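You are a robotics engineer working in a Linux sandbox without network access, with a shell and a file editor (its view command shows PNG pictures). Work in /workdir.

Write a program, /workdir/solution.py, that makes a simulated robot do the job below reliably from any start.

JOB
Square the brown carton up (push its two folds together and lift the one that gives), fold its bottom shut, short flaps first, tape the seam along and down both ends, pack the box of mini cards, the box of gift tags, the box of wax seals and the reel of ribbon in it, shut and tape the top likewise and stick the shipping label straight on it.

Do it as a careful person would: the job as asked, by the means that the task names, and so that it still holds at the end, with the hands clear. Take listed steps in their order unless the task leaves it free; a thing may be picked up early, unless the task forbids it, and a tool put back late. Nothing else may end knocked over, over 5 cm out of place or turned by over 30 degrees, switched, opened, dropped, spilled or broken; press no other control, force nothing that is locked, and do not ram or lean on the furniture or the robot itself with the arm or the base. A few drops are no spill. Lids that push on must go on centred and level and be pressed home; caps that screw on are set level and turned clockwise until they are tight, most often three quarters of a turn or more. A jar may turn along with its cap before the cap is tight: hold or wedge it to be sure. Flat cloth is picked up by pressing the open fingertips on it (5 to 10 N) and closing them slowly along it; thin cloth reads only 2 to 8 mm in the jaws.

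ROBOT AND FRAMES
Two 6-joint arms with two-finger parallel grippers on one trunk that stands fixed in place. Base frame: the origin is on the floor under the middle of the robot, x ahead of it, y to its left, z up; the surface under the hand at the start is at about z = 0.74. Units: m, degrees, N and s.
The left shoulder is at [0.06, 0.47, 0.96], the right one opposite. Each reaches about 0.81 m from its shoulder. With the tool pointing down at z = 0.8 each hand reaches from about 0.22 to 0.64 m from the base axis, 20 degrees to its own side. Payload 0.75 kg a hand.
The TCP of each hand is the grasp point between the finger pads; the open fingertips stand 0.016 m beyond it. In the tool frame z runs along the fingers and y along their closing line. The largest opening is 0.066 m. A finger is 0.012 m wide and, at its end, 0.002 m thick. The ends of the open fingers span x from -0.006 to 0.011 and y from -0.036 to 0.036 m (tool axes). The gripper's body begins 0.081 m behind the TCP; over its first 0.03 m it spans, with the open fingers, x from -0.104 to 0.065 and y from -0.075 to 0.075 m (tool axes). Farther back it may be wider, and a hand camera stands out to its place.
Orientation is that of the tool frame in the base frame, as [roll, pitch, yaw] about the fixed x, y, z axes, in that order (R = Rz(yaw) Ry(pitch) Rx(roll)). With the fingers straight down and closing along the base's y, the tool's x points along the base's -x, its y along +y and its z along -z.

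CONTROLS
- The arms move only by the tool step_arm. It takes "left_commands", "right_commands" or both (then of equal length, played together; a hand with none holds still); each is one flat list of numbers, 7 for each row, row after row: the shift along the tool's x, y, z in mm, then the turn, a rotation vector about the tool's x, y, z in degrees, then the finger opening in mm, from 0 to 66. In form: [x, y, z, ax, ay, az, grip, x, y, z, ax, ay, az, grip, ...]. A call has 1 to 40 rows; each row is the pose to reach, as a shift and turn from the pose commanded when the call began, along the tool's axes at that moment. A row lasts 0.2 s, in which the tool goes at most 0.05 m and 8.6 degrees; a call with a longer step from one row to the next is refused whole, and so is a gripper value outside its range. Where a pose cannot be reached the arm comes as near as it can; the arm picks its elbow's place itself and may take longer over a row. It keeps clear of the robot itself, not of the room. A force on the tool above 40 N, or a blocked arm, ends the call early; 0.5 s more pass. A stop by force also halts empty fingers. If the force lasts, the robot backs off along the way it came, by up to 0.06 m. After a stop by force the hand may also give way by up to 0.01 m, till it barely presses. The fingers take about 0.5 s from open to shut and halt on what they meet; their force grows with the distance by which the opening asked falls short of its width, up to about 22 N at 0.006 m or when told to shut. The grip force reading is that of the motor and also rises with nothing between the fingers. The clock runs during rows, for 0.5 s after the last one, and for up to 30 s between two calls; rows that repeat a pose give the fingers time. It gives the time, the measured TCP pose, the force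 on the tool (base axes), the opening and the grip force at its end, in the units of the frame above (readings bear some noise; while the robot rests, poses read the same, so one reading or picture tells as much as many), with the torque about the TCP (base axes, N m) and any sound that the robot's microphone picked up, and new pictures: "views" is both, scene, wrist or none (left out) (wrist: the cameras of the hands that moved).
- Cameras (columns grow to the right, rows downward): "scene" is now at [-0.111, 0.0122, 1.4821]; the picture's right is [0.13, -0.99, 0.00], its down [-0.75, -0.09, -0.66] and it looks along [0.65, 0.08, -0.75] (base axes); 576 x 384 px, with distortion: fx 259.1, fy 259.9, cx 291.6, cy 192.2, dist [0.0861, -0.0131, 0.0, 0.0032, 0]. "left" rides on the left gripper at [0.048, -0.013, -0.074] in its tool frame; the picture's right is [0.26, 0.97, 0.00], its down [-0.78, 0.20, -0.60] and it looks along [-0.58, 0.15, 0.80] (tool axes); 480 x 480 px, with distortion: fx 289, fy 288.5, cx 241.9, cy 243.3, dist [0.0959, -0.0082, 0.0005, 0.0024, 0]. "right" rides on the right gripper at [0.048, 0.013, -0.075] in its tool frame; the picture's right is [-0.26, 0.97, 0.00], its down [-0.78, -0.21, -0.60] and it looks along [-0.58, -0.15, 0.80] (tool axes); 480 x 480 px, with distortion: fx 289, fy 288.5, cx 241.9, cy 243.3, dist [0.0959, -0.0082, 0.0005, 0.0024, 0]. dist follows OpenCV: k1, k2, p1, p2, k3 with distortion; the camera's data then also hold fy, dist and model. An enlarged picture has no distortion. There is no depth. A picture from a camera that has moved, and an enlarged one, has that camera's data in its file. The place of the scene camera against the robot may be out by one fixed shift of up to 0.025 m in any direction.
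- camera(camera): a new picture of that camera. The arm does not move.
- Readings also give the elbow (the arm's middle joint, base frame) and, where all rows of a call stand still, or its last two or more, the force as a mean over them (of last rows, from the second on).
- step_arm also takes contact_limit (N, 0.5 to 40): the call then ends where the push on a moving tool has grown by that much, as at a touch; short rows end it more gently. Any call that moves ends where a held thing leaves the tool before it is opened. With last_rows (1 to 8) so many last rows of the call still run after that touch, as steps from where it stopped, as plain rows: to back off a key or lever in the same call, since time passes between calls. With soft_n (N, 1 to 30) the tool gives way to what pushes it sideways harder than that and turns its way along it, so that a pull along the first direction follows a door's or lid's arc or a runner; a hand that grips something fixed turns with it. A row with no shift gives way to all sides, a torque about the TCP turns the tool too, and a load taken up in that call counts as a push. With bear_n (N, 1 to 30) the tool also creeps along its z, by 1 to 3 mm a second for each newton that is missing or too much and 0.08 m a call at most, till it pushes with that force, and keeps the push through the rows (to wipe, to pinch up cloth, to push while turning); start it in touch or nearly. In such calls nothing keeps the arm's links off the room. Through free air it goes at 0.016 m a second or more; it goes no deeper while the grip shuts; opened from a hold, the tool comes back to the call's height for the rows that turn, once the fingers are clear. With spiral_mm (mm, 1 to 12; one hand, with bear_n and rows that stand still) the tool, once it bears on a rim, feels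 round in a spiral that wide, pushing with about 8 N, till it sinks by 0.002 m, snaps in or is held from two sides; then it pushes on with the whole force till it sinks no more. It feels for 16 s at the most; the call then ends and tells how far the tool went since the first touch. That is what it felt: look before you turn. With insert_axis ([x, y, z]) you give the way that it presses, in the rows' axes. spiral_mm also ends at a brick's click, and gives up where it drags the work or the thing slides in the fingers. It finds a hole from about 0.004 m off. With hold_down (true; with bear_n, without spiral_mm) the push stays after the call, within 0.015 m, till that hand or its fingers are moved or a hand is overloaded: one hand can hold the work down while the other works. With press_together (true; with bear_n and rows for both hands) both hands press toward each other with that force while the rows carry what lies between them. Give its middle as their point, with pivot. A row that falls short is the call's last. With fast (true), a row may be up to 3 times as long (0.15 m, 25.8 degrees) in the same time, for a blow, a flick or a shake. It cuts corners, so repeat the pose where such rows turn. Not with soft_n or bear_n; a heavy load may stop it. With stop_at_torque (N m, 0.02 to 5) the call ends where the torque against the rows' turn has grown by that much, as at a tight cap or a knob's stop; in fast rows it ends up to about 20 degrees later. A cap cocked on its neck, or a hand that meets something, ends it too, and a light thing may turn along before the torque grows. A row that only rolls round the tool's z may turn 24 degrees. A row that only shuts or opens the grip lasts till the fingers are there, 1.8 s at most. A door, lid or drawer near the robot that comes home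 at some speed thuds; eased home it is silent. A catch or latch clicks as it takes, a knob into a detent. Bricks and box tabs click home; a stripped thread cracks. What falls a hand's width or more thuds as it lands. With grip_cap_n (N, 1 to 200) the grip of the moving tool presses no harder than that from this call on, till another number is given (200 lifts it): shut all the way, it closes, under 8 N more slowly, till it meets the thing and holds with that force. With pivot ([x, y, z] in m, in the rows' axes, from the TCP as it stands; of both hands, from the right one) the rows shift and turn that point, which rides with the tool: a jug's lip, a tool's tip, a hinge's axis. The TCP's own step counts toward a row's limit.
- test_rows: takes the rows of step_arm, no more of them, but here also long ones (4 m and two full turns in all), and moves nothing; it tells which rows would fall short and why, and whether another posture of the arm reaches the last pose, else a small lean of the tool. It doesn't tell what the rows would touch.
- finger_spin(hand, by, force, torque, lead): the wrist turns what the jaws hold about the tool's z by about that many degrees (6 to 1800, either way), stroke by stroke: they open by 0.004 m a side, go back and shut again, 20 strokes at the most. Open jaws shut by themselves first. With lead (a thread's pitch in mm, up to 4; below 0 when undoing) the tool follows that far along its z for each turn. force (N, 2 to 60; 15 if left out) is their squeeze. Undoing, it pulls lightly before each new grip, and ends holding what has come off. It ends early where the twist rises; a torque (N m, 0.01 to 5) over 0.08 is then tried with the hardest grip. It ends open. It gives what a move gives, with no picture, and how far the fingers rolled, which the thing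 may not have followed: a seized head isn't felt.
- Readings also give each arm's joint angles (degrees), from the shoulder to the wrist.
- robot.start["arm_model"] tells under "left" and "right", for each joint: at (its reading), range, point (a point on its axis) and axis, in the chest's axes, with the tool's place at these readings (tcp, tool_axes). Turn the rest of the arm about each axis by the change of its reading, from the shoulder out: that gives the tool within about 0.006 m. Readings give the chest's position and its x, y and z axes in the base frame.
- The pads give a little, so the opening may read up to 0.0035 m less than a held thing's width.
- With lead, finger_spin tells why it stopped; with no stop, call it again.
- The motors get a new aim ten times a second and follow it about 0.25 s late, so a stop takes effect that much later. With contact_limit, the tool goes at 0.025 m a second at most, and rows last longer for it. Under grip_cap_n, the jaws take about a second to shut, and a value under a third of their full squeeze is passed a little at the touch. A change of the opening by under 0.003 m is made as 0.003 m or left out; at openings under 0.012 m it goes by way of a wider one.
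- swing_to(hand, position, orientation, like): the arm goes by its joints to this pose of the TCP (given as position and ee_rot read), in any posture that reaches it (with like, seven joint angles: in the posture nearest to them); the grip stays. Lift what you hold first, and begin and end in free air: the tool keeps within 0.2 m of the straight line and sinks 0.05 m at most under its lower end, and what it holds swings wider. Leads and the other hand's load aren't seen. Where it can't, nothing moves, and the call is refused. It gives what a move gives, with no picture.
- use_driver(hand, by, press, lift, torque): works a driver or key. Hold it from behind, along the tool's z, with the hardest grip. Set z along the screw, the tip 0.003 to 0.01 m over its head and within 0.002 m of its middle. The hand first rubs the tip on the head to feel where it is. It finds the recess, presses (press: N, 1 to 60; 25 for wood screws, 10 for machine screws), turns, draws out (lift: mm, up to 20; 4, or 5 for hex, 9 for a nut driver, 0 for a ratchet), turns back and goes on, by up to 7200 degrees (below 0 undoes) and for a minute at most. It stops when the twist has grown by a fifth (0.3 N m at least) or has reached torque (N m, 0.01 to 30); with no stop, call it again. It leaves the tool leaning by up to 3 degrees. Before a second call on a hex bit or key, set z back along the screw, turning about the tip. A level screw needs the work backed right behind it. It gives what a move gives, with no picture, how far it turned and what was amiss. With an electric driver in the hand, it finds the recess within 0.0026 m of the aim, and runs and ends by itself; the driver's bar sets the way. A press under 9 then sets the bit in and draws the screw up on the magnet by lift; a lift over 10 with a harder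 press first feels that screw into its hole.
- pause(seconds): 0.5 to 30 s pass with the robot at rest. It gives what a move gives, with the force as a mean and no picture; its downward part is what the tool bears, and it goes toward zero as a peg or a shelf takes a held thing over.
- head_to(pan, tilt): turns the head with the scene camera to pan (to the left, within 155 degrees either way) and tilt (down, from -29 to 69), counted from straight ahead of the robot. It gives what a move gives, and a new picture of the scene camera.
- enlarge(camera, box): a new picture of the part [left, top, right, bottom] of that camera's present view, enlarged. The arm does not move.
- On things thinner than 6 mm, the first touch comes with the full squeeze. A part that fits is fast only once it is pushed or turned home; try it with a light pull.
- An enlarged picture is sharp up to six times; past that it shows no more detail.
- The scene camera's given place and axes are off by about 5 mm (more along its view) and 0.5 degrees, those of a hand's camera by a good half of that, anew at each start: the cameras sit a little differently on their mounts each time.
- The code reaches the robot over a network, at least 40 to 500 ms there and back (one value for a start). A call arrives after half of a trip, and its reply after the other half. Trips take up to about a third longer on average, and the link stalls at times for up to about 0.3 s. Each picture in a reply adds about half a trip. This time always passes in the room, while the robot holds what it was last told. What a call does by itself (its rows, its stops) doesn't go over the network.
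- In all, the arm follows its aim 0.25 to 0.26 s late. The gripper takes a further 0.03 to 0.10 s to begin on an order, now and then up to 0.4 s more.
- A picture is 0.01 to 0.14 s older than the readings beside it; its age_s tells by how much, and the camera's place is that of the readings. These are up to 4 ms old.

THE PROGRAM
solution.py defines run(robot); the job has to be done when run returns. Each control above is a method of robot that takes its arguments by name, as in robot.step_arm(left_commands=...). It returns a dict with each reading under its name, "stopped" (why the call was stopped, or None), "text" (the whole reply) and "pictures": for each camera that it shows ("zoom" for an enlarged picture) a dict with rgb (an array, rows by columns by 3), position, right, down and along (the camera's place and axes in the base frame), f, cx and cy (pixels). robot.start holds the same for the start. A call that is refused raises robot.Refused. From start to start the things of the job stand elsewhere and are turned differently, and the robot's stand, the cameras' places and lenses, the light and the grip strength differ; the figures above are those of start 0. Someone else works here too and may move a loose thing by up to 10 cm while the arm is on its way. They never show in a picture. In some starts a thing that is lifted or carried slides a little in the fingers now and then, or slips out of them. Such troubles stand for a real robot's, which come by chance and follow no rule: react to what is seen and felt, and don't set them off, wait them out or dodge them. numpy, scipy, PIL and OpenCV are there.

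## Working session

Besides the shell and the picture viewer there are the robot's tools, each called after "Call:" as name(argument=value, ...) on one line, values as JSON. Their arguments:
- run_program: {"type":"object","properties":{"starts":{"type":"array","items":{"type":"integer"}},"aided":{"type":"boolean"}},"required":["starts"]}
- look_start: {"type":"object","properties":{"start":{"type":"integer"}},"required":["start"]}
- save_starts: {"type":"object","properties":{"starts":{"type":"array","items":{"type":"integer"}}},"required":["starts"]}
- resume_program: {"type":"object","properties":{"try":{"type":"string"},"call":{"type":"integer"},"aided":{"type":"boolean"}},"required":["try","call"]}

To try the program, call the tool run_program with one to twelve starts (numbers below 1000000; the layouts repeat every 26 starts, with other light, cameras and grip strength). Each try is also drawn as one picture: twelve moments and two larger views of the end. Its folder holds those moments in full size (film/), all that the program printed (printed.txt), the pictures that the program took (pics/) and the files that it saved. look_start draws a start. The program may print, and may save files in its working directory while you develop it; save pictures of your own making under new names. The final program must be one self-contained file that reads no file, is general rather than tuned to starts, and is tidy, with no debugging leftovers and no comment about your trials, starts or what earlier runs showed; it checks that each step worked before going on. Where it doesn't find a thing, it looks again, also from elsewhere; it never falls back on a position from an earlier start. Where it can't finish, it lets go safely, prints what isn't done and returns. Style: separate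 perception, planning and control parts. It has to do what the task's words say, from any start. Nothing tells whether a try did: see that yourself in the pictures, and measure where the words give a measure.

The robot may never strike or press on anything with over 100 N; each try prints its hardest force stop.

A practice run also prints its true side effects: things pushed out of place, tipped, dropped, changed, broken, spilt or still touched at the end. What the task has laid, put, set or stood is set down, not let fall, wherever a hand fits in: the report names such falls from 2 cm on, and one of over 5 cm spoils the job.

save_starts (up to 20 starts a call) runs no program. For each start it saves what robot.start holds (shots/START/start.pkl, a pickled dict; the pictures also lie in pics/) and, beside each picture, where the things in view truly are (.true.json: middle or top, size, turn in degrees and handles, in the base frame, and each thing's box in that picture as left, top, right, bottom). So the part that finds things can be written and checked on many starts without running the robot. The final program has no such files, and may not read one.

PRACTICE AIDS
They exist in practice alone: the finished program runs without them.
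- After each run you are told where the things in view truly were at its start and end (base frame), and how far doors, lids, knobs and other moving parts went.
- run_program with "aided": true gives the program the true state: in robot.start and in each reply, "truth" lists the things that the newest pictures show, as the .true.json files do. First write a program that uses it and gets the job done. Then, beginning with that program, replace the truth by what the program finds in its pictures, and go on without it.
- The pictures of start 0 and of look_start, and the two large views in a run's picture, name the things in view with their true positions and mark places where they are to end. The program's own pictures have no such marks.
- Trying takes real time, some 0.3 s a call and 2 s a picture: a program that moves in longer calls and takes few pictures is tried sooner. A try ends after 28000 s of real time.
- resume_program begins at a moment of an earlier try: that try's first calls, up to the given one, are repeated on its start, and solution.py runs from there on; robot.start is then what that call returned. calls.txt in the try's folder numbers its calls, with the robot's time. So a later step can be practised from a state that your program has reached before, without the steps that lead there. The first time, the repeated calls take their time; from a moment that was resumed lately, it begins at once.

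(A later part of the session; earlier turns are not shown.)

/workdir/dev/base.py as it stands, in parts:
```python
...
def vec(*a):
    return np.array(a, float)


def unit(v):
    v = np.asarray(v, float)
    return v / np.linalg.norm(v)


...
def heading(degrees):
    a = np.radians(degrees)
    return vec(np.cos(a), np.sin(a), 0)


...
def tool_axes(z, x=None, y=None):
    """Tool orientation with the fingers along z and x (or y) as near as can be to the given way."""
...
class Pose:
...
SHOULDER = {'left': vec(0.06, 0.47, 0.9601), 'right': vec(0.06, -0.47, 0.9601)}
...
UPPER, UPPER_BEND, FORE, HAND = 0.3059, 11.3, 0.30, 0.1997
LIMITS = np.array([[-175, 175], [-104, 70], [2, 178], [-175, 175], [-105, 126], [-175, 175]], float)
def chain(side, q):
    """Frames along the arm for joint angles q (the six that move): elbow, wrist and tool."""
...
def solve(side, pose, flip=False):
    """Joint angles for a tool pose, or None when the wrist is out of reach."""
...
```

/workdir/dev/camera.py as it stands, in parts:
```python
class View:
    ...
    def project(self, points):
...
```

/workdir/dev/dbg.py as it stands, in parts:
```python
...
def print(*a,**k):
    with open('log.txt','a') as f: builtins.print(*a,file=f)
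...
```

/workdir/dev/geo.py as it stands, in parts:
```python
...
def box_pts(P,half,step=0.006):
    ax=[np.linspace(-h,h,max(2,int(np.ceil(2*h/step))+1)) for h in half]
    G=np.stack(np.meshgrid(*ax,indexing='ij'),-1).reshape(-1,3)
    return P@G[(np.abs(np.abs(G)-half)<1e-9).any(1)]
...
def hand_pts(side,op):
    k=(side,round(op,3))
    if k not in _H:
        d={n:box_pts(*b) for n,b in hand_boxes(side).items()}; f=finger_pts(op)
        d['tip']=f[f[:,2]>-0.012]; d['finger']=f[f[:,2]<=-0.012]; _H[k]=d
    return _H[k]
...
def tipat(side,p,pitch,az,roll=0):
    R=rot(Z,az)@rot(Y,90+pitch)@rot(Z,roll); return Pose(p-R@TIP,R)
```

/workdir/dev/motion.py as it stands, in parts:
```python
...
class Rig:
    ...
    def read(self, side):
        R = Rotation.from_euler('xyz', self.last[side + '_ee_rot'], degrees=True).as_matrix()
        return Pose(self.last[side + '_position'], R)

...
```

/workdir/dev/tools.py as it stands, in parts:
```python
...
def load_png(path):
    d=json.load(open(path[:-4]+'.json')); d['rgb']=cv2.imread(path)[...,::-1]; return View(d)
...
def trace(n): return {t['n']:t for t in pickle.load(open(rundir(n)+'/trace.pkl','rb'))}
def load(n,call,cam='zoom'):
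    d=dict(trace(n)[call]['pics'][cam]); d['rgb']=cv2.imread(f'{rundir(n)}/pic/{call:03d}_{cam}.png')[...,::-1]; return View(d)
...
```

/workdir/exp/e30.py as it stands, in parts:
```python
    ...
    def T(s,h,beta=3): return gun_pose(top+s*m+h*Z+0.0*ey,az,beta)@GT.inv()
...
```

View /workdir/out/m.png

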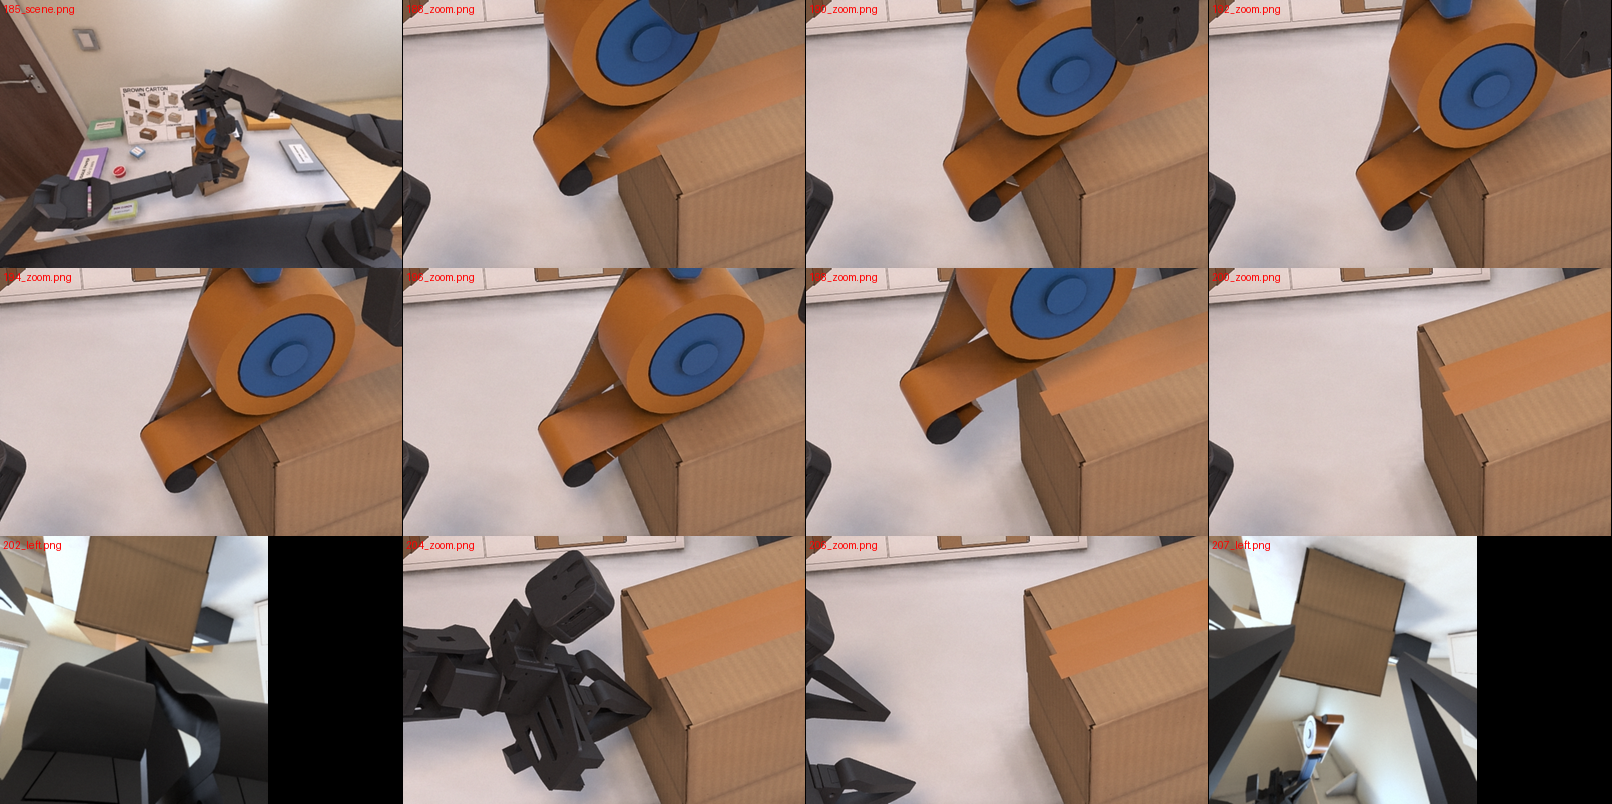

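```bash
cd /workdir
cat >> dev/geo.py <<'E'
ROLLER=vec(0.1415,-0.0505,0.0)
def gun_pose(roller,m_az,beta):
    m=heading(m_az); b=np.radians(beta); x=-(Z*np.cos(b)+m*np.sin(b)); z=np.cross(Z,m)
    R=np.column_stack([x,np.cross(z,x),z]); return Pose(roller-R@ROLLER,R)
def grip_on_gun(psi,x=-0.102):
    a=np.radians(psi); return Pose(vec(x,-0.019,0),tool_axes(vec(np.cos(a),0,np.sin(a)),y=Y))
_a=np.radians(np.arange(0,360,10))
GUN=np.vstack([box_pts(Pose(vec(-0.089,-0.019,0)),vec(0.065,0.011,0.016),0.01)]+[np.column_stack([c[0]+r*np.cos(_a),c[1]+r*np.sin(_a),0*_a+z]) for c,r in (((0.036,0.0075),0.055),(ROLLER,0.012)) for z in (-0.029,0,0.026)])
def arm_line(side,T):
    """points and radii along the links"""
    q=solve(side,T); e,w,_=chain(side,q); s=np.linspace(0,1,12)[:,None]
    return np.vstack([SHOULDER[side]+s*(e-SHOULDER[side]),e+s*(w-e),w+s[:5]*2.75*(T.p-0.13*T.R[:,2]-w)]),0.04
def arm_gap(TL,TR,opl=0,opr=22,extra=None):
    from scipy.spatial import cKDTree
    a=TL@np.vstack(list(hand_pts('left',opl/1000).values()))[::3]; b=TR@np.vstack(list(hand_pts('right',opr/1000).values()))[::3]
    if extra is not None: b=np.vstack([b,extra])
    la,r=arm_line('left',TL); lb,_=arm_line('right',TR); ta=cKDTree(a); tl=cKDTree(la)
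    return min(ta.query(b)[0].min(),ta.query(lb)[0].min()-r,tl.query(b)[0].min()-r,tl.query(lb)[0].min()-2*r)
E
cat > /tmp/s1.py <<'E'
exec(open('/workdir/dev/tools.py').read()); exec(open('/workdir/dev/geo.py').read())
import itertools
def marg(side,T):
    q=solve(side,T)
    d=0.6059-np.linalg.norm(T.p-HAND*T.R[:,2]-SHOULDER[side])
    return (d,-99,0) if q is None else (d,np.minimum(q-LIMITS[:,0],LIMITS[:,1]-q).min(),q[4])
path=[(-0.15,-0.045,0),(-0.1,0.03,0),(-0.06,0,0),(0,0,0),(0.1,0,0),(0.14,0.015,30),(0.135,0,62),(0.1,-0.05,62)]
for xc,yc,az,psi in itertools.product((0.38,0.42),(-0.05,-0.09),(-35,-50,-65),(55,70)):
    res=[]
    for z in (0.913,0.846):
        top=vec(xc,yc,z); m=heading(az); n=np.cross(Z,m)
        Gs=[gun_pose(top+s*m+h*Z,az,b) for s,h,b in path]; Ts=[G@grip_on_gun(psi) for G in Gs]
        M=np.array([marg('right',T) for T in Ts]); r=(M[:,0].min(),M[:,1].min(),M[:,2].min())
        best=(-9,)
        best2=(-9,)
        if r[0]>0:
          for off,pitch,d in itertools.product((35,45,55),(35,45,55),(0.0,0.03,0.06)):
            L=tipat('left',top+d*m,pitch,az-off); mm=marg('left',L)
            if mm[0]>0.012 and mm[1]>5:
                gp=min(arm_gap(L,T,66,22,G@GUN) for T,G in zip(Ts[:3],Gs[:3])); best=max(best,(round(gp,3),off,pitch,d,round(mm[0],3)))
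          for off,pitch,d in itertools.product((45,60,75),(30,40),(-0.04,0.0)):
            L=tipat('left',top+d*m+0.055*n,pitch,az-off); mm=marg('left',L)
            if mm[0]>0.012 and mm[1]>5:
                gp=min(arm_gap(L,T,0,22,G@GUN) for T,G in zip(Ts[2:],Gs[2:])); best2=max(best2,(round(gp,3),off,pitch,d,round(mm[0],3)))
        res.append((np.round(r,3).tolist(),[float(v) for v in best],[float(v) for v in best2]))
    print(xc,yc,az,psi,*res[0],'|',res[1][0],res[1][1][0],res[1][2][0])
E
time python3 /tmp/s1.py
```

```text
0.38 -0.05 -35 55 [0.003, 10.801, 37.303] [0.017, 55.0, 45.0, 0.06, 0.048] [0.028, 75.0, 30.0, -0.04, 0.129] | [0.016, 12.128, 24.663] 0.017 0.028
0.38 -0.05 -35 70 [0.053, 28.556, 12.79] [0.017, 55.0, 45.0, 0.06, 0.048] [0.028, 75.0, 30.0, -0.04, 0.129] | [0.065, 24.127, 1.627] 0.017 0.028
0.38 -0.05 -50 55 [0.057, 42.964, 37.611] [0.017, 55.0, 45.0, 0.06, 0.017] [0.028, 75.0, 30.0, -0.04, 0.066] | [0.096, 36.32, 25.233] 0.017 0.028
0.38 -0.05 -50 70 [0.101, 48.055, 14.811] [0.017, 55.0, 45.0, 0.06, 0.017] [0.028, 75.0, 30.0, -0.04, 0.066] | [0.136, 39.681, 7.761] 0.017 0.028
0.38 -0.05 -65 55 [0.014, 32.158, 38.191] [0.004, 45.0, 35.0, 0.06, 0.024] [0.028, 60.0, 40.0, -0.04, 0.045] | [0.045, 34.171, 29.542] 0.007 0.028
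0.38 -0.05 -65 70 [0.05, 37.824, 16.328] [0.004, 45.0, 35.0, 0.06, 0.024] [0.028, 60.0, 40.0, -0.04, 0.045] | [0.073, 36.086, 15.397] 0.007 0.028
0.38 -0.09 -35 55 [0.004, 11.799, 35.246] [0.017, 55.0, 45.0, 0.06, 0.019] [0.028, 75.0, 30.0, -0.04, 0.105] | [0.017, 12.579, 23.615] 0.017 0.028
0.38 -0.09 -35 70 [0.055, 28.91, 12.353] [0.017, 55.0, 45.0, 0.06, 0.019] [0.028, 75.0, 30.0, -0.04, 0.105] | [0.066, 24.441, 2.387] 0.017 0.028
0.38 -0.09 -50 55 [0.087, 42.331, 36.286] [0.015, 45.0, 35.0, 0.06, 0.03] [0.028, 75.0, 30.0, -0.04, 0.043] | [0.12, 36.154, 23.571] 0.015 0.028
0.38 -0.09 -50 70 [0.132, 48.102, 12.506] [0.015, 45.0, 35.0, 0.06, 0.03] [0.028, 75.0, 30.0, -0.04, 0.043] | [0.169, 39.722, 3.159] 0.015 0.028
0.38 -0.09 -65 55 [0.045, 43.938, 43.323] [0.003, 45.0, 45.0, 0.0, 0.036] [0.028, 60.0, 40.0, -0.04, 0.021] | [0.082, 43.427, 33.213] 0.004 0.028
0.38 -0.09 -65 70 [0.084, 46.926, 23.588] [0.003, 45.0, 45.0, 0.0, 0.036] [0.028, 60.0, 40.0, -0.04, 0.021] | [0.111, 44.083, 22.455] 0.004 0.028
0.42 -0.05 -35 55 [-0.036, -99.0, 0.0] [-9.0] [-9.0] | [-0.024, -99.0, 0.0] -9.0 -9.0
0.42 -0.05 -35 70 [0.014, 16.095, 13.906] [0.017, 55.0, 45.0, 0.06, 0.021] [0.028, 75.0, 30.0, -0.04, 0.097] | [0.025, 13.618, 3.495] 0.017 0.028
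0.42 -0.05 -50 55 [0.048, 34.786, 38.293] [0.015, 45.0, 35.0, 0.06, 0.031] [0.028, 75.0, 30.0, -0.04, 0.033] | [0.084, 30.021, 25.704] 0.015 0.028
0.42 -0.05 -50 70 [0.092, 41.868, 13.707] [0.015, 45.0, 35.0, 0.06, 0.031] [0.028, 75.0, 30.0, -0.04, 0.033] | [0.127, 34.307, 3.379] 0.015 0.028
0.42 -0.05 -65 55 [0.005, 23.415, 39.915] [0.003, 45.0, 35.0, 0.0, 0.05] [0.028, 60.0, 40.0, -0.04, 0.012] | [0.037, 31.756, 31.533] 0.003 0.028
0.42 -0.05 -65 70 [0.043, 35.913, 18.568] [0.003, 45.0, 35.0, 0.0, 0.05] [0.028, 60.0, 40.0, -0.04, 0.012] | [0.066, 34.469, 17.389] 0.003 0.028
0.42 -0.09 -35 55 [-0.035, -99.0, 0.0] [-9.0] [-9.0] | [-0.023, -99.0, 0.0] -9.0 -9.0
0.42 -0.09 -35 70 [0.016, 16.679, 12.69] [0.016, 55.0, 35.0, 0.06, 0.015] [0.028, 75.0, 30.0, -0.04, 0.074] | [0.026, 14.066, 2.394] 0.016 0.028
0.42 -0.09 -50 55 [0.066, 34.101, 37.001] [0.011, 35.0, 35.0, 0.06, 0.024] [0.028, 60.0, 40.0, -0.04, 0.048] | [0.081, 29.849, 24.343] 0.011 0.028
0.42 -0.09 -50 70 [0.117, 41.914, 12.582] [0.011, 35.0, 35.0, 0.06, 0.024] [0.028, 60.0, 40.0, -0.04, 0.048] | [0.13, 34.348, 1.449] 0.011 0.028
0.42 -0.09 -65 55 [0.035, 41.511, 41.554] [0.003, 45.0, 35.0, 0.0, 0.024] [0.028, 45.0, 30.0, -0.04, 0.041] | [0.073, 41.381, 30.589] 0.003 0.028
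0.42 -0.09 -65 70 [0.076, 45.245, 24.99] [0.003, 45.0, 35.0, 0.0, 0.024] [0.028, 45.0, 30.0, -0.04, 0.041] | [0.103, 42.579, 21.07] 0.003 0.028
real	0m14.658s
user	0m14.622s
sys	0m0.121s
```

```bash
cd /workdir
cat /tmp/cal.py | head -60; echo ------; cat /tmp/fit.py | head -70; ls runs/029_start1/pic | head -30; grep -n "def main" -A25 runs/029_start1/solution.py | cut -c1-220
```

```text
exec(open('/workdir/dev/tools.py').read())
from scipy.optimize import least_squares
rows=[]; pn=[]
for d in sorted(glob.glob('/workdir/runs/029_*')):
    tr=pickle.load(open(d+'/trace.pkl','rb')); st=pickle.load(open(d+'/state.pkl','rb'))
    print(d,round(tr[0]['wall']%1000),round(tr[-1]['wall']%1000))
    prev={}
    for t in tr:
        r=t['reply']
        for s in SHOULDER:
            cmd=Pose(*st[t['n']]['cmd'][s]); qc=solve(s,cmd); qr=np.delete(np.array(r[s+'_joint angles']),2)
            T=Pose(r[s+'_position'],Rotation.from_euler('xyz',r[s+'_ee_rot'],degrees=True).as_matrix()); qr2=solve(s,T)
            if s in prev and qc is not None and qr2 is not None: rows.append(dict(d=d[-1],s=s,qc=qc,qr=qr2,prev=prev[s],e=T.p-cmd.p,F=r[s+'_force']))
            prev[s]=(qc,qr2)
            if s in t.get('pics',{}): pn.append((d,t['n'],s,T,qr2,t['pics'][s],r['truth']))
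pickle.dump((rows,pn),open('/tmp/cal.pkl','wb'))
for r in rows[:44:2]: print(r['s'][0],r['qc'].round(),(r['qc']-r['prev'][0]).round(1),(r['qr']-r['qc']).round(2),(1000*r['e']).round())
print([ (t['name'],t.get('box'),t.get('camera'),t.get('boxes')) for t in pn[0][-1]][:6])
------
exec(open('/workdir/dev/tools.py').read())
from scipy.optimize import least_squares
def loads(side,q):
    s=SIGN[side]; e,w,T=chain(side,q); S=SHOULDER[side]
    pts=[(0.79,S+0.68*(e-S),1),(0.74,e+0.62*(w-e),2),(0.75,w+0.11*T.R[:,2],4)]
    R1=rot(Z,s*q[0]); R3=R1@rot(Y,q[1]+q[2]); R4=R3@rot(Z,s*q[3])
    ax=[(S,s*Z),(S,R1[:,1]),(e,R1[:,1]),(w,s*R3[:,2]),(w,R4[:,1]),(w,s*T.R[:,2])]
    return np.array([sum(np.cross(p-o,-9.81*m*Z)@a for m,p,k in pts if k>=j or (k==4 and j<5)) for j,(o,a) in enumerate(ax)])
data=[]
for d in sorted(glob.glob('/workdir/runs/029_*')):
    tr=pickle.load(open(d+'/trace.pkl','rb')); st=pickle.load(open(d+'/state.pkl','rb'))
    for s in SHOULDER:
        Q=[];obs=[]
        for t in tr:
            rows=t['args'].get(s+'_commands'); c0=Pose(*st[t['n']-1]['cmd'][s])
            if rows:
                for r in np.reshape(rows,(-1,7)):
                    q=solve(s,c0@Pose(r[:3]/1000,from_rotvec(r[3:6]))); Q.append(q if q is not None else Q[-1])
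            r=t['reply']; T=Pose(r[s+'_position'],Rotation.from_euler('xyz',r[s+'_ee_rot'],degrees=True).as_matrix())
            if Q: obs.append((len(Q)-1,solve(s,T),T.p))
        Q=np.array(Q); data.append((d[-1],s,Q,np.array([loads(s,q) for q in Q]),obs))
pickle.dump(data,open('/tmp/servo.pkl','wb'))
def sim(Q,L,p,j):
    f0,f1,b=p; x=Q[0,j]; o=[]
    for q,l in zip(Q[:,j],L[:,j]):
        f=f0+f1*abs(l); x=min(max(x,q+b*l-f),q+b*l+f); o.append(x)
    return np.array(o)
for j in range(6):
    def res(p,D): return np.concatenate([sim(Q,L,p,j)[[o[0] for o in obs]]-[o[1][j] for o in obs] for _,s,Q,L,obs in D])
    r=least_squares(res,[0.5,0.05,0.0],args=(data,),loss='soft_l1',f_scale=0.2)
    print(j,r.x.round(3),'rms',np.std(r.fun).round(2),'raw',np.std(res([0,0,0],data)).round(2),'Lmax',max(np.abs(d[3][:,j]).max() for d in data).round(1))
    print('   ',' | '.join('%s %.2f'%((x:=least_squares(res,r.x+0.01,args=([D],),loss='soft_l1',f_scale=0.2)).x.round(2),np.std(x.fun)) for D in data))
002_left.png
002_right.png
007_left.png
007_right.png
009_left.png
009_right.png
014_left.png
014_right.png
017_left.png
017_right.png
022_left.png
022_right.png
024_left.png
024_right.png
029_left.png
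029_right.png
347:def main(g):
348-    rng=np.random.default_rng(int(abs(g.read('left').p[0])*1e4)); rec=[]
349-    def sample(s,inner):
350-        k=1 if s=='left' else -1
351-        while True:
352-            p=vec(rng.uniform(0.28,0.52),k*(rng.uniform(-0.15,0.08) if inner else rng.uniform(0.25,0.4)),rng.uniform(0.85,1.0))
353-            P=pm(s,p,rng.uniform(40,90),bearing(p-SHOULDER[s])+rng.uniform(-40,40),rng.uniform(-40,40)); q=solve(s,P)
354-            if q is not None and q[2]>35 and q[4]>20 and abs(q[3])<80 and (q<LIMITS[:,1]-10).all(): return P
355-    for i in range(16):
356-        inner='left' if i<8 else 'right'
357-        if i in (0,8):
358-            o='left' if inner=='right' else 'right'; g.go(**{o:sample(o,False)},speed=0.2)
359-        try: r=g.go(**{s:sample(s,s==inner) for s in SHOULDER},speed=0.2,rest=1,views='wrist' if i%2==0 else 'none')
360-        except RuntimeError: break
361-        rec.append((g.n,{s:(g.cmd[s].p,g.cmd[s].R) for s in SHOULDER}))
362-        if i%4==1:
363-            for d in (0.02*Z,-0.01*Z,0.01*X):
364-                g.go(**{s:g.cmd[s].shifted(d) for s in SHOULDER},speed=0.05)
365-run=experiment(main)
```

```bash
cd /workdir; python3 - <<'E'
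from PIL import Image
import glob
ids=[0,1,2,4,6,7,13,17,20,22,23,25]
M=Image.new('RGB',(4*420,3*280))
for k,i in enumerate(ids):
    im=Image.open(glob.glob(f'shots/{i}/pics/*scene.png')[0]).convert('RGB').crop((70,70,520,370)).resize((420,280),Image.LANCZOS)
    M.paste(im,((k%4)*420,(k//4)*280))
M.save('out/m.png')
E
```

```text
(no output)
```

View /workdir/out/m.png

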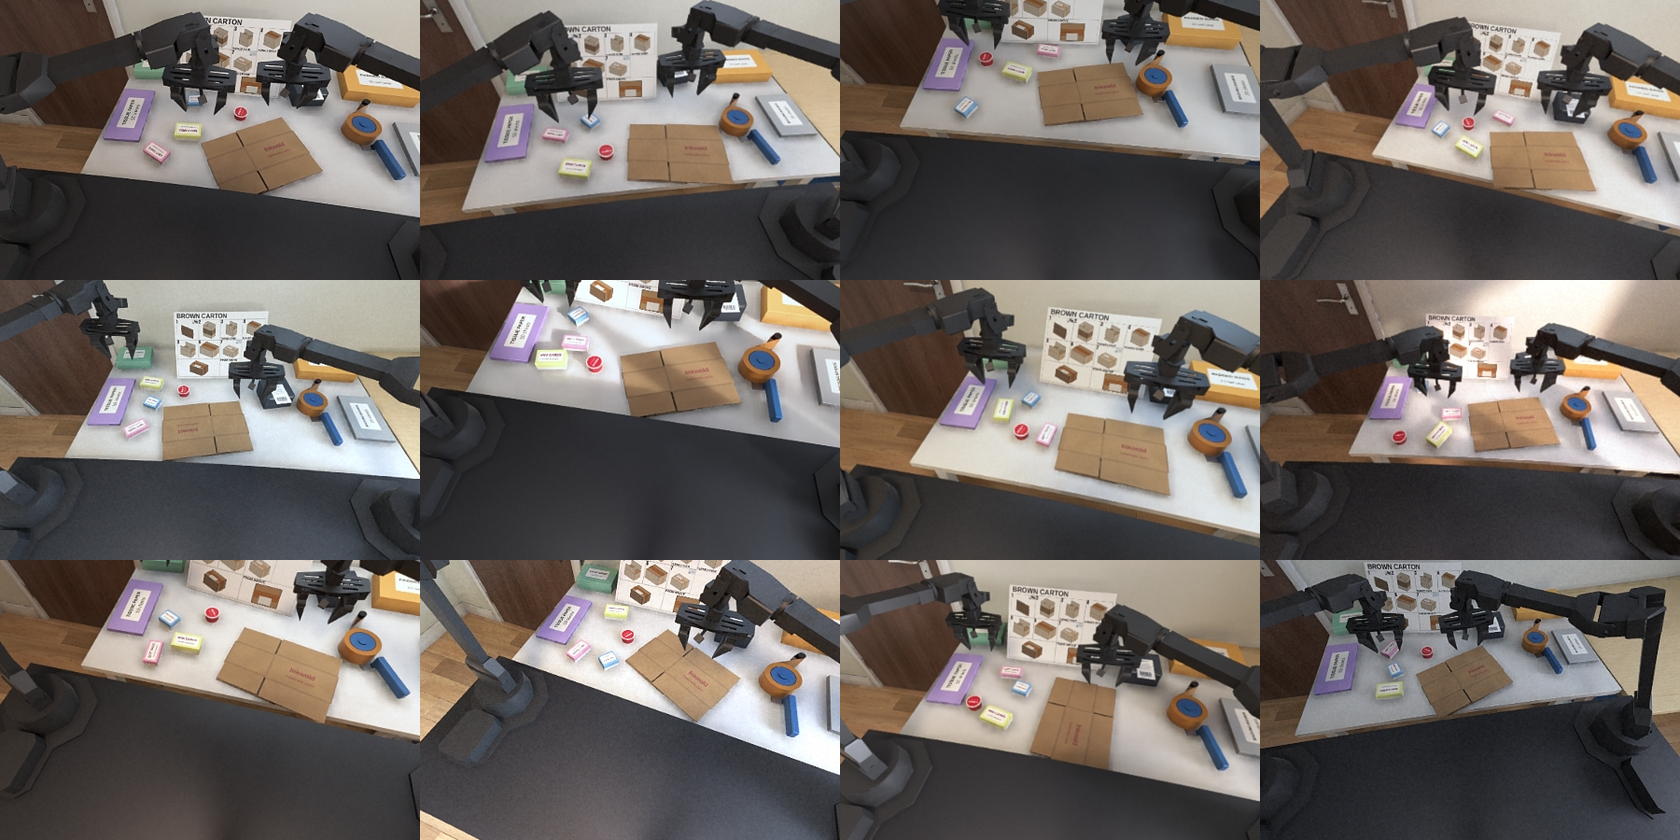

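```bash
cd /workdir; python3 - <<'E'
import json,glob,pickle
d=json.load(open(glob.glob('shots/16/pics/*scene.true.json')[0]))
for t in d['things']: print({k:v for k,v in t.items() if k not in('box',)})
tr=pickle.load(open('runs/043_start16/trace.pkl','rb'))
for t in tr[-4]['reply']['truth'] or tr[-2]['reply']['truth']:
    if 'carton' in t['name']: print({k:v for k,v in t.items() if k in('name','centre','size','hinge','axis','now')})
E
cat exp/e9.py exp/e11.py | cut -c1-240
```

```text
{'name': 'brown carton', 'centre': [0.44, 0.0, 0.741], 'size': [0.2, 0.1, 0.003], 'yaw': -90.0, 'tilt': 0, 'foot_top_z': [0.74, 0.743]}
{'name': 'box of mini cards', 'centre': [0.299, 0.243, 0.757], 'size': [0.095, 0.056, 0.034], 'yaw': -88.0, 'tilt': 0, 'foot_top_z': [0.74, 0.774]}
{'name': 'brown carton inside', 'top': [0.395, 0.0, 0.813], 'size': [0.188, 0.128], 'yaw': -90.0}
{'name': 'box of gift tags', 'centre': [0.345, 0.384, 0.754], 'size': [0.085, 0.046, 0.028], 'yaw': -103.0, 'tilt': 0, 'foot_top_z': [0.74, 0.768]}
{'name': 'box of wax seals', 'centre': [0.606, 0.231, 0.755], 'size': [0.06, 0.05, 0.03], 'yaw': -131.0, 'tilt': 0, 'foot_top_z': [0.74, 0.77]}
{'name': 'reel of ribbon', 'centre': [0.492, 0.278, 0.754], 'size': [0.054, 0.054, 0.028], 'yaw': -41.0, 'tilt': 0, 'foot_top_z': [0.74, 0.768]}
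{'name': 'shipping label', 'centre': [0.648, -0.27, 0.815], 'size': [0.06, 0.1, 0.0], 'yaw': -90.0, 'tilt': 0, 'foot_top_z': [0.814, 0.816]}
{'name': 'brown carton back bottom flap', 'centre': [0.355, -0.14, 0.75], 'handles': [[0.327, -0.172, 0.75]], 'moves': 'turns', 'axis': [0.0, -1.0, 0.0], 'pivot': [0.39, -0.14, 0.75], 'now': 0.0, 'shut_open': [90.0, 0.0]}
{'name': 'brown carton front bottom flap', 'centre': [0.355, 0.0, 0.741], 'handles': [[0.327, 0.032, 0.741]], 'moves': 'turns', 'axis': [0.0, 1.0, 0.0], 'pivot': [0.39, 0.0, 0.741], 'now': 0.0, 'shut_open': [90.0, 0.0]}
{'name': 'brown carton back wall', 'centre': [0.44, -0.14, 0.75], 'moves': 'turns', 'axis': [-1.0, 0.0, 0.0], 'pivot': [0.44, -0.24, 0.748], 'now': 178.0, 'shut_open': [90.0, 0.0]}
{'name': 'brown carton left bottom flap', 'centre': [0.358, 0.03, 0.747], 'handles': [[0.331, 0.008, 0.748]], 'moves': 'turns', 'axis': [0.0, -1.0, 0.03], 'pivot': [0.393, 0.03, 0.747], 'now': 0.0, 'shut_open': [90.0, 0.0]}
{'name': 'brown carton left wall', 'centre': [0.44, 0.03, 0.747], 'moves': 'turns', 'axis': [-1.0, 0.0, 0.0], 'pivot': [0.44, -0.04, 0.748], 'now': 2.0, 'shut_open': [90.0, 0.0]}
{'name': 'brown carton back top flap', 'centre': [0.525, -0.14, 0.75], 'handles': [[0.553, -0.14, 0.75]], 'moves': 'turns', 'axis': [0.0, 1.0, 0.0], 'pivot': [0.49, -0.14, 0.75], 'now': 0.0, 'shut_open': [90.0, 0.0]}
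{'name': 'brown carton front top flap', 'centre': [0.525, 0.0, 0.741], 'handles': [[0.553, 0.0, 0.741]], 'moves': 'turns', 'axis': [0.0, -1.0, 0.0], 'pivot': [0.49, 0.0, 0.741], 'now': 0.0, 'shut_open': [90.0, 0.0]}
{'name': 'brown carton left top flap', 'centre': [0.522, 0.03, 0.747], 'handles': [[0.549, 0.03, 0.747]], 'moves': 'turns', 'axis': [0.0, 1.0, -0.03], 'pivot': [0.486, 0.03, 0.747], 'now': 0.0, 'shut_open': [90.0, 0.0]}
{'name': 'blue tape gun', 'centre': [0.474, -0.416, 0.769], 'size': [0.307, 0.125, 0.058], 'yaw': 10.0, 'tilt': 0, 'foot_top_z': [0.74, 0.798], 'handles': [[0.385, -0.449, 0.769]]}
{'name': 'brown carton', 'centre': [0.356, -0.18, 0.86], 'size': [0.2, 0.1, 0.003]}
{'name': 'brown carton inside', 'size': [0.188, 0.128]}
{'name': 'brown carton left wall', 'centre': [0.396, -0.065, 0.86], 'axis': [0.0, 0.0, 1.0], 'now': 87.2}
{'name': 'brown carton left bottom flap', 'centre': [0.405, -0.099, 0.903], 'axis': [0.97, 0.24, 0.0], 'now': 95.9}
{'name': 'brown carton left top flap', 'centre': [0.396, -0.065, 0.778], 'axis': [-0.97, -0.24, 0.0], 'now': -0.0}
{'name': 'brown carton front bottom flap', 'centre': [0.39, -0.169, 0.91], 'axis': [-0.29, 0.96, 0.0], 'now': 90.5}
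{'name': 'brown carton back bottom flap', 'centre': [0.461, -0.155, 0.91], 'axis': [0.29, -0.96, 0.0], 'now': 90.3}
{'name': 'brown carton back wall', 'centre': [0.495, -0.145, 0.86], 'axis': [0.0, 0.0, 1.0], 'now': 92.8}
{'name': 'brown carton front top flap', 'centre': [0.356, -0.179, 0.775], 'axis': [0.29, -0.96, 0.0], 'now': 0.6}
{'name': 'brown carton back top flap', 'centre': [0.494, -0.145, 0.775], 'axis': [-0.29, 0.96, 0.0], 'now': 1.0}
def main(g):
    c=g.truth['brown carton']; yaw=c['yaw']; ex=heading(yaw); C=vec(*c['centre'][:2],0.74); H=C+0.1*ex
    g.head(0,48)
    c=g.truth['brown carton']; C=vec(*c['centre'][:2],0.74); H=C+0.1*ex
    def look(tag): g.zoom(C+0.05*Z,0.36); g.parts(tag)
    rp=lambda p,pitch=65: tipat('right',p,pitch,yaw+180)
    arc=lambda a,r=0.118,pitch=65: rp(H+r*(np.cos(np.radians(a))*ex+np.sin(np.radians(a))*Z),pitch)
    L=g.cmd['left']
    g.go(left=[L.shifted(-0.1*ex+0.02*Z),L.shifted(-0.2*ex+0.15*Z)],speed=0.1); look('left off')
    g.go(right=[arc(a,0.122) for a in (125,135,145)],speed=0.05); look('145'); g.show('145',['right'])
    R=g.cmd['right']
    g.go(right=[R.shifted(0.02*ex+0.04*Z),R.shifted(0.12*ex+0.1*Z),R.shifted(0.25*ex+0.12*Z)],speed=0.1); look('rel')
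    g.call('pause',seconds=10); look('10s')
run=experiment(main,('012_start16',10))
def main(g):
    g.head(0,44)
    C,w=true_carton(g); print(C,w)
    def look(tag): g.zoom(vec(0.42,0,0.86),0.42); g.parts(tag)
    def pinch(C,back,pitch,off=35):
        ex,ey,ez=C.R.T; z=ez*np.cos(np.radians(off))-ex*np.sin(np.radians(off))
        Rf=rot(ex,-pitch) if (rot(ex,-pitch)@ez)@ey>0 else rot(ex,pitch)
        R=Rf@tool_axes(z,x=ez); h=C@vec(0,-0.0715,-0.05)
        return Pose(h-Rf@ez*0.056-back*R[:,2],R)
    W=[pinch(C,0.08,15).shifted(0.08*Z),pinch(C,0.06,10),pinch(C,0,10)]; check('right',W); print([solve('right',P).round().tolist() for P in W])
    g.go(right=W,left=pm('left',(0.3,0.35,1.05)),grip=50); g.show('pre',['right']); look('pre')
    g.jaws('right',0); g.show('shut',['right']); look('shut')
    ex=C.R[:,0]; goal=vec(0.40,0.0,0.74+0.12)
    def at(t):
        Q=C.turned(ex,-90*t); a=np.radians(90*t)
        Q.p=C.p+(goal-C.p)*t; Q.p[2]=0.74+0.073*np.cos(a)+0.12*np.sin(a)+0.03*min(1,3*t)
        return Q
    W=[pinch(at(t),0,10-10*t) for t in np.linspace(0,1,10)]; check('right',W); print([solve('right',P).round().tolist() for P in W[::3]])
    g.go(right=W[:4],speed=0.1); look('30')
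    g.go(right=W[4:7],speed=0.1); look('60')
    g.go(right=W[7:],speed=0.1); look('90'); g.show('up',['right']); print(true_carton(g))
    g.go(right=W[-1].shifted(-0.033*Z),speed=0.04); g.show('down',['right']); look('down')
    g.jaws('right',40); Q=at(1).shifted(-0.03*Z)
    g.go(right=[pinch(Q,0.05,0),pinch(Q,0.15,0)]); look('free'); print(true_carton(g))
run=experiment(main,('013_start16',16))
```

```bash
cd /workdir; cat > /tmp/col.py <<'E'
exec(open('/workdir/dev/tools.py').read())
S={}
for i in range(26):
    p=glob.glob(f'/workdir/shots/{i}/pics/*scene.png')[0]; v=load_png(p); T={t['name']:t for t in json.load(open(p[:-4]+'.true.json'))['things']}
    L=np.log(v.rgb.astype(float)+3); F=np.dstack([L.mean(2),L[...,0]-L[...,2],L[...,1]-(L[...,0]+L[...,2])/2])
    def at(P):
        uv=np.round(v.project(P)).astype(int).reshape(-1,2); ok=(uv[:,0]>=0)&(uv[:,0]<576)&(uv[:,1]>=0)&(uv[:,1]<384); return F[uv[ok,1],uv[ok,0]]
    G=np.stack(np.meshgrid(np.linspace(0.3,0.7,40),np.linspace(-0.45,0.45,60),[0.74]),-1); t=at(G); t=t[t[:,0]>np.percentile(t[:,0],60)]; w=np.median(t,0)
    S.setdefault('table',[]).append(w)
    def box(n,pad=0):
        if n not in T: return None
        l,t_,r,b=map(int,T[n]['box']); return F[max(t_,0):b+1,max(l,0):r+1].reshape(-1,3)-w
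    c=box('brown carton back wall'); S.setdefault('carton',[]).append(np.median(c,0))
    for n,d in (('box of mini cards',(0.6,1)),('box of gift tags',(0.5,-1)),('box of wax seals',(-1,0)),('reel of ribbon',(1,-1)),('blue tape gun',(-1,0)),('blue tape gun',(1,0))):
        c=box(n)
        if c is None or len(c)<20: continue
        c=c[c[:,0]>-1.4]
        if len(c)<20: continue
        s=c[:,1:]@unit(d); S.setdefault(n+str(d),[]).append(np.median(c[s>np.percentile(s,85)],0))
    S.setdefault('deck',[]).append(np.median(at(vec(0.1,0,0.835)+np.outer(np.linspace(-.1,.1,9),Y)),0)-w)
for k,a in S.items(): a=np.array(a); print(f'{k:28s}',len(a),'min',a.min(0).round(2),'med',np.median(a,0).round(2),'max',a.max(0).round(2))
E
python3 /tmp/col.py
```

```text
table                        26 min [ 4.94 -0.1  -0.03] med [ 5.39  0.03 -0.  ] max [5.49 0.1  0.03]
carton                       26 min [-0.58  0.42  0.02] med [-0.45  0.47  0.03] max [-0.35  0.51  0.04]
box of mini cards(0.6, 1)    26 min [-0.67  0.19  0.1 ] med [-0.21  0.36  0.19] max [-0.02  0.55  0.22]
box of gift tags(0.5, -1)    26 min [-0.56  0.06 -0.23] med [-0.21  0.15 -0.19] max [-0.03  0.32 -0.13]
box of wax seals(-1, 0)      26 min [-0.65 -0.46 -0.01] med [-0.33 -0.39  0.02] max [-0.03 -0.25  0.04]
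reel of ribbon(1, -1)        26 min [-1.16  0.74 -0.76] med [-0.85  0.94 -0.61] max [-0.69  1.1  -0.48]
deck                         26 min [-1.5  -0.14 -0.05] med [-1.37 -0.09 -0.03] max [-1.03 -0.01 -0.01]
blue tape gun(-1, 0)         10 min [-0.94 -0.89 -0.  ] med [-0.78 -0.79  0.01] max [-0.71 -0.65  0.04]
blue tape gun(1, 0)          10 min [-0.88  0.66  0.02] med [-0.74  0.85  0.04] max [-0.6   0.99  0.1 ]
```

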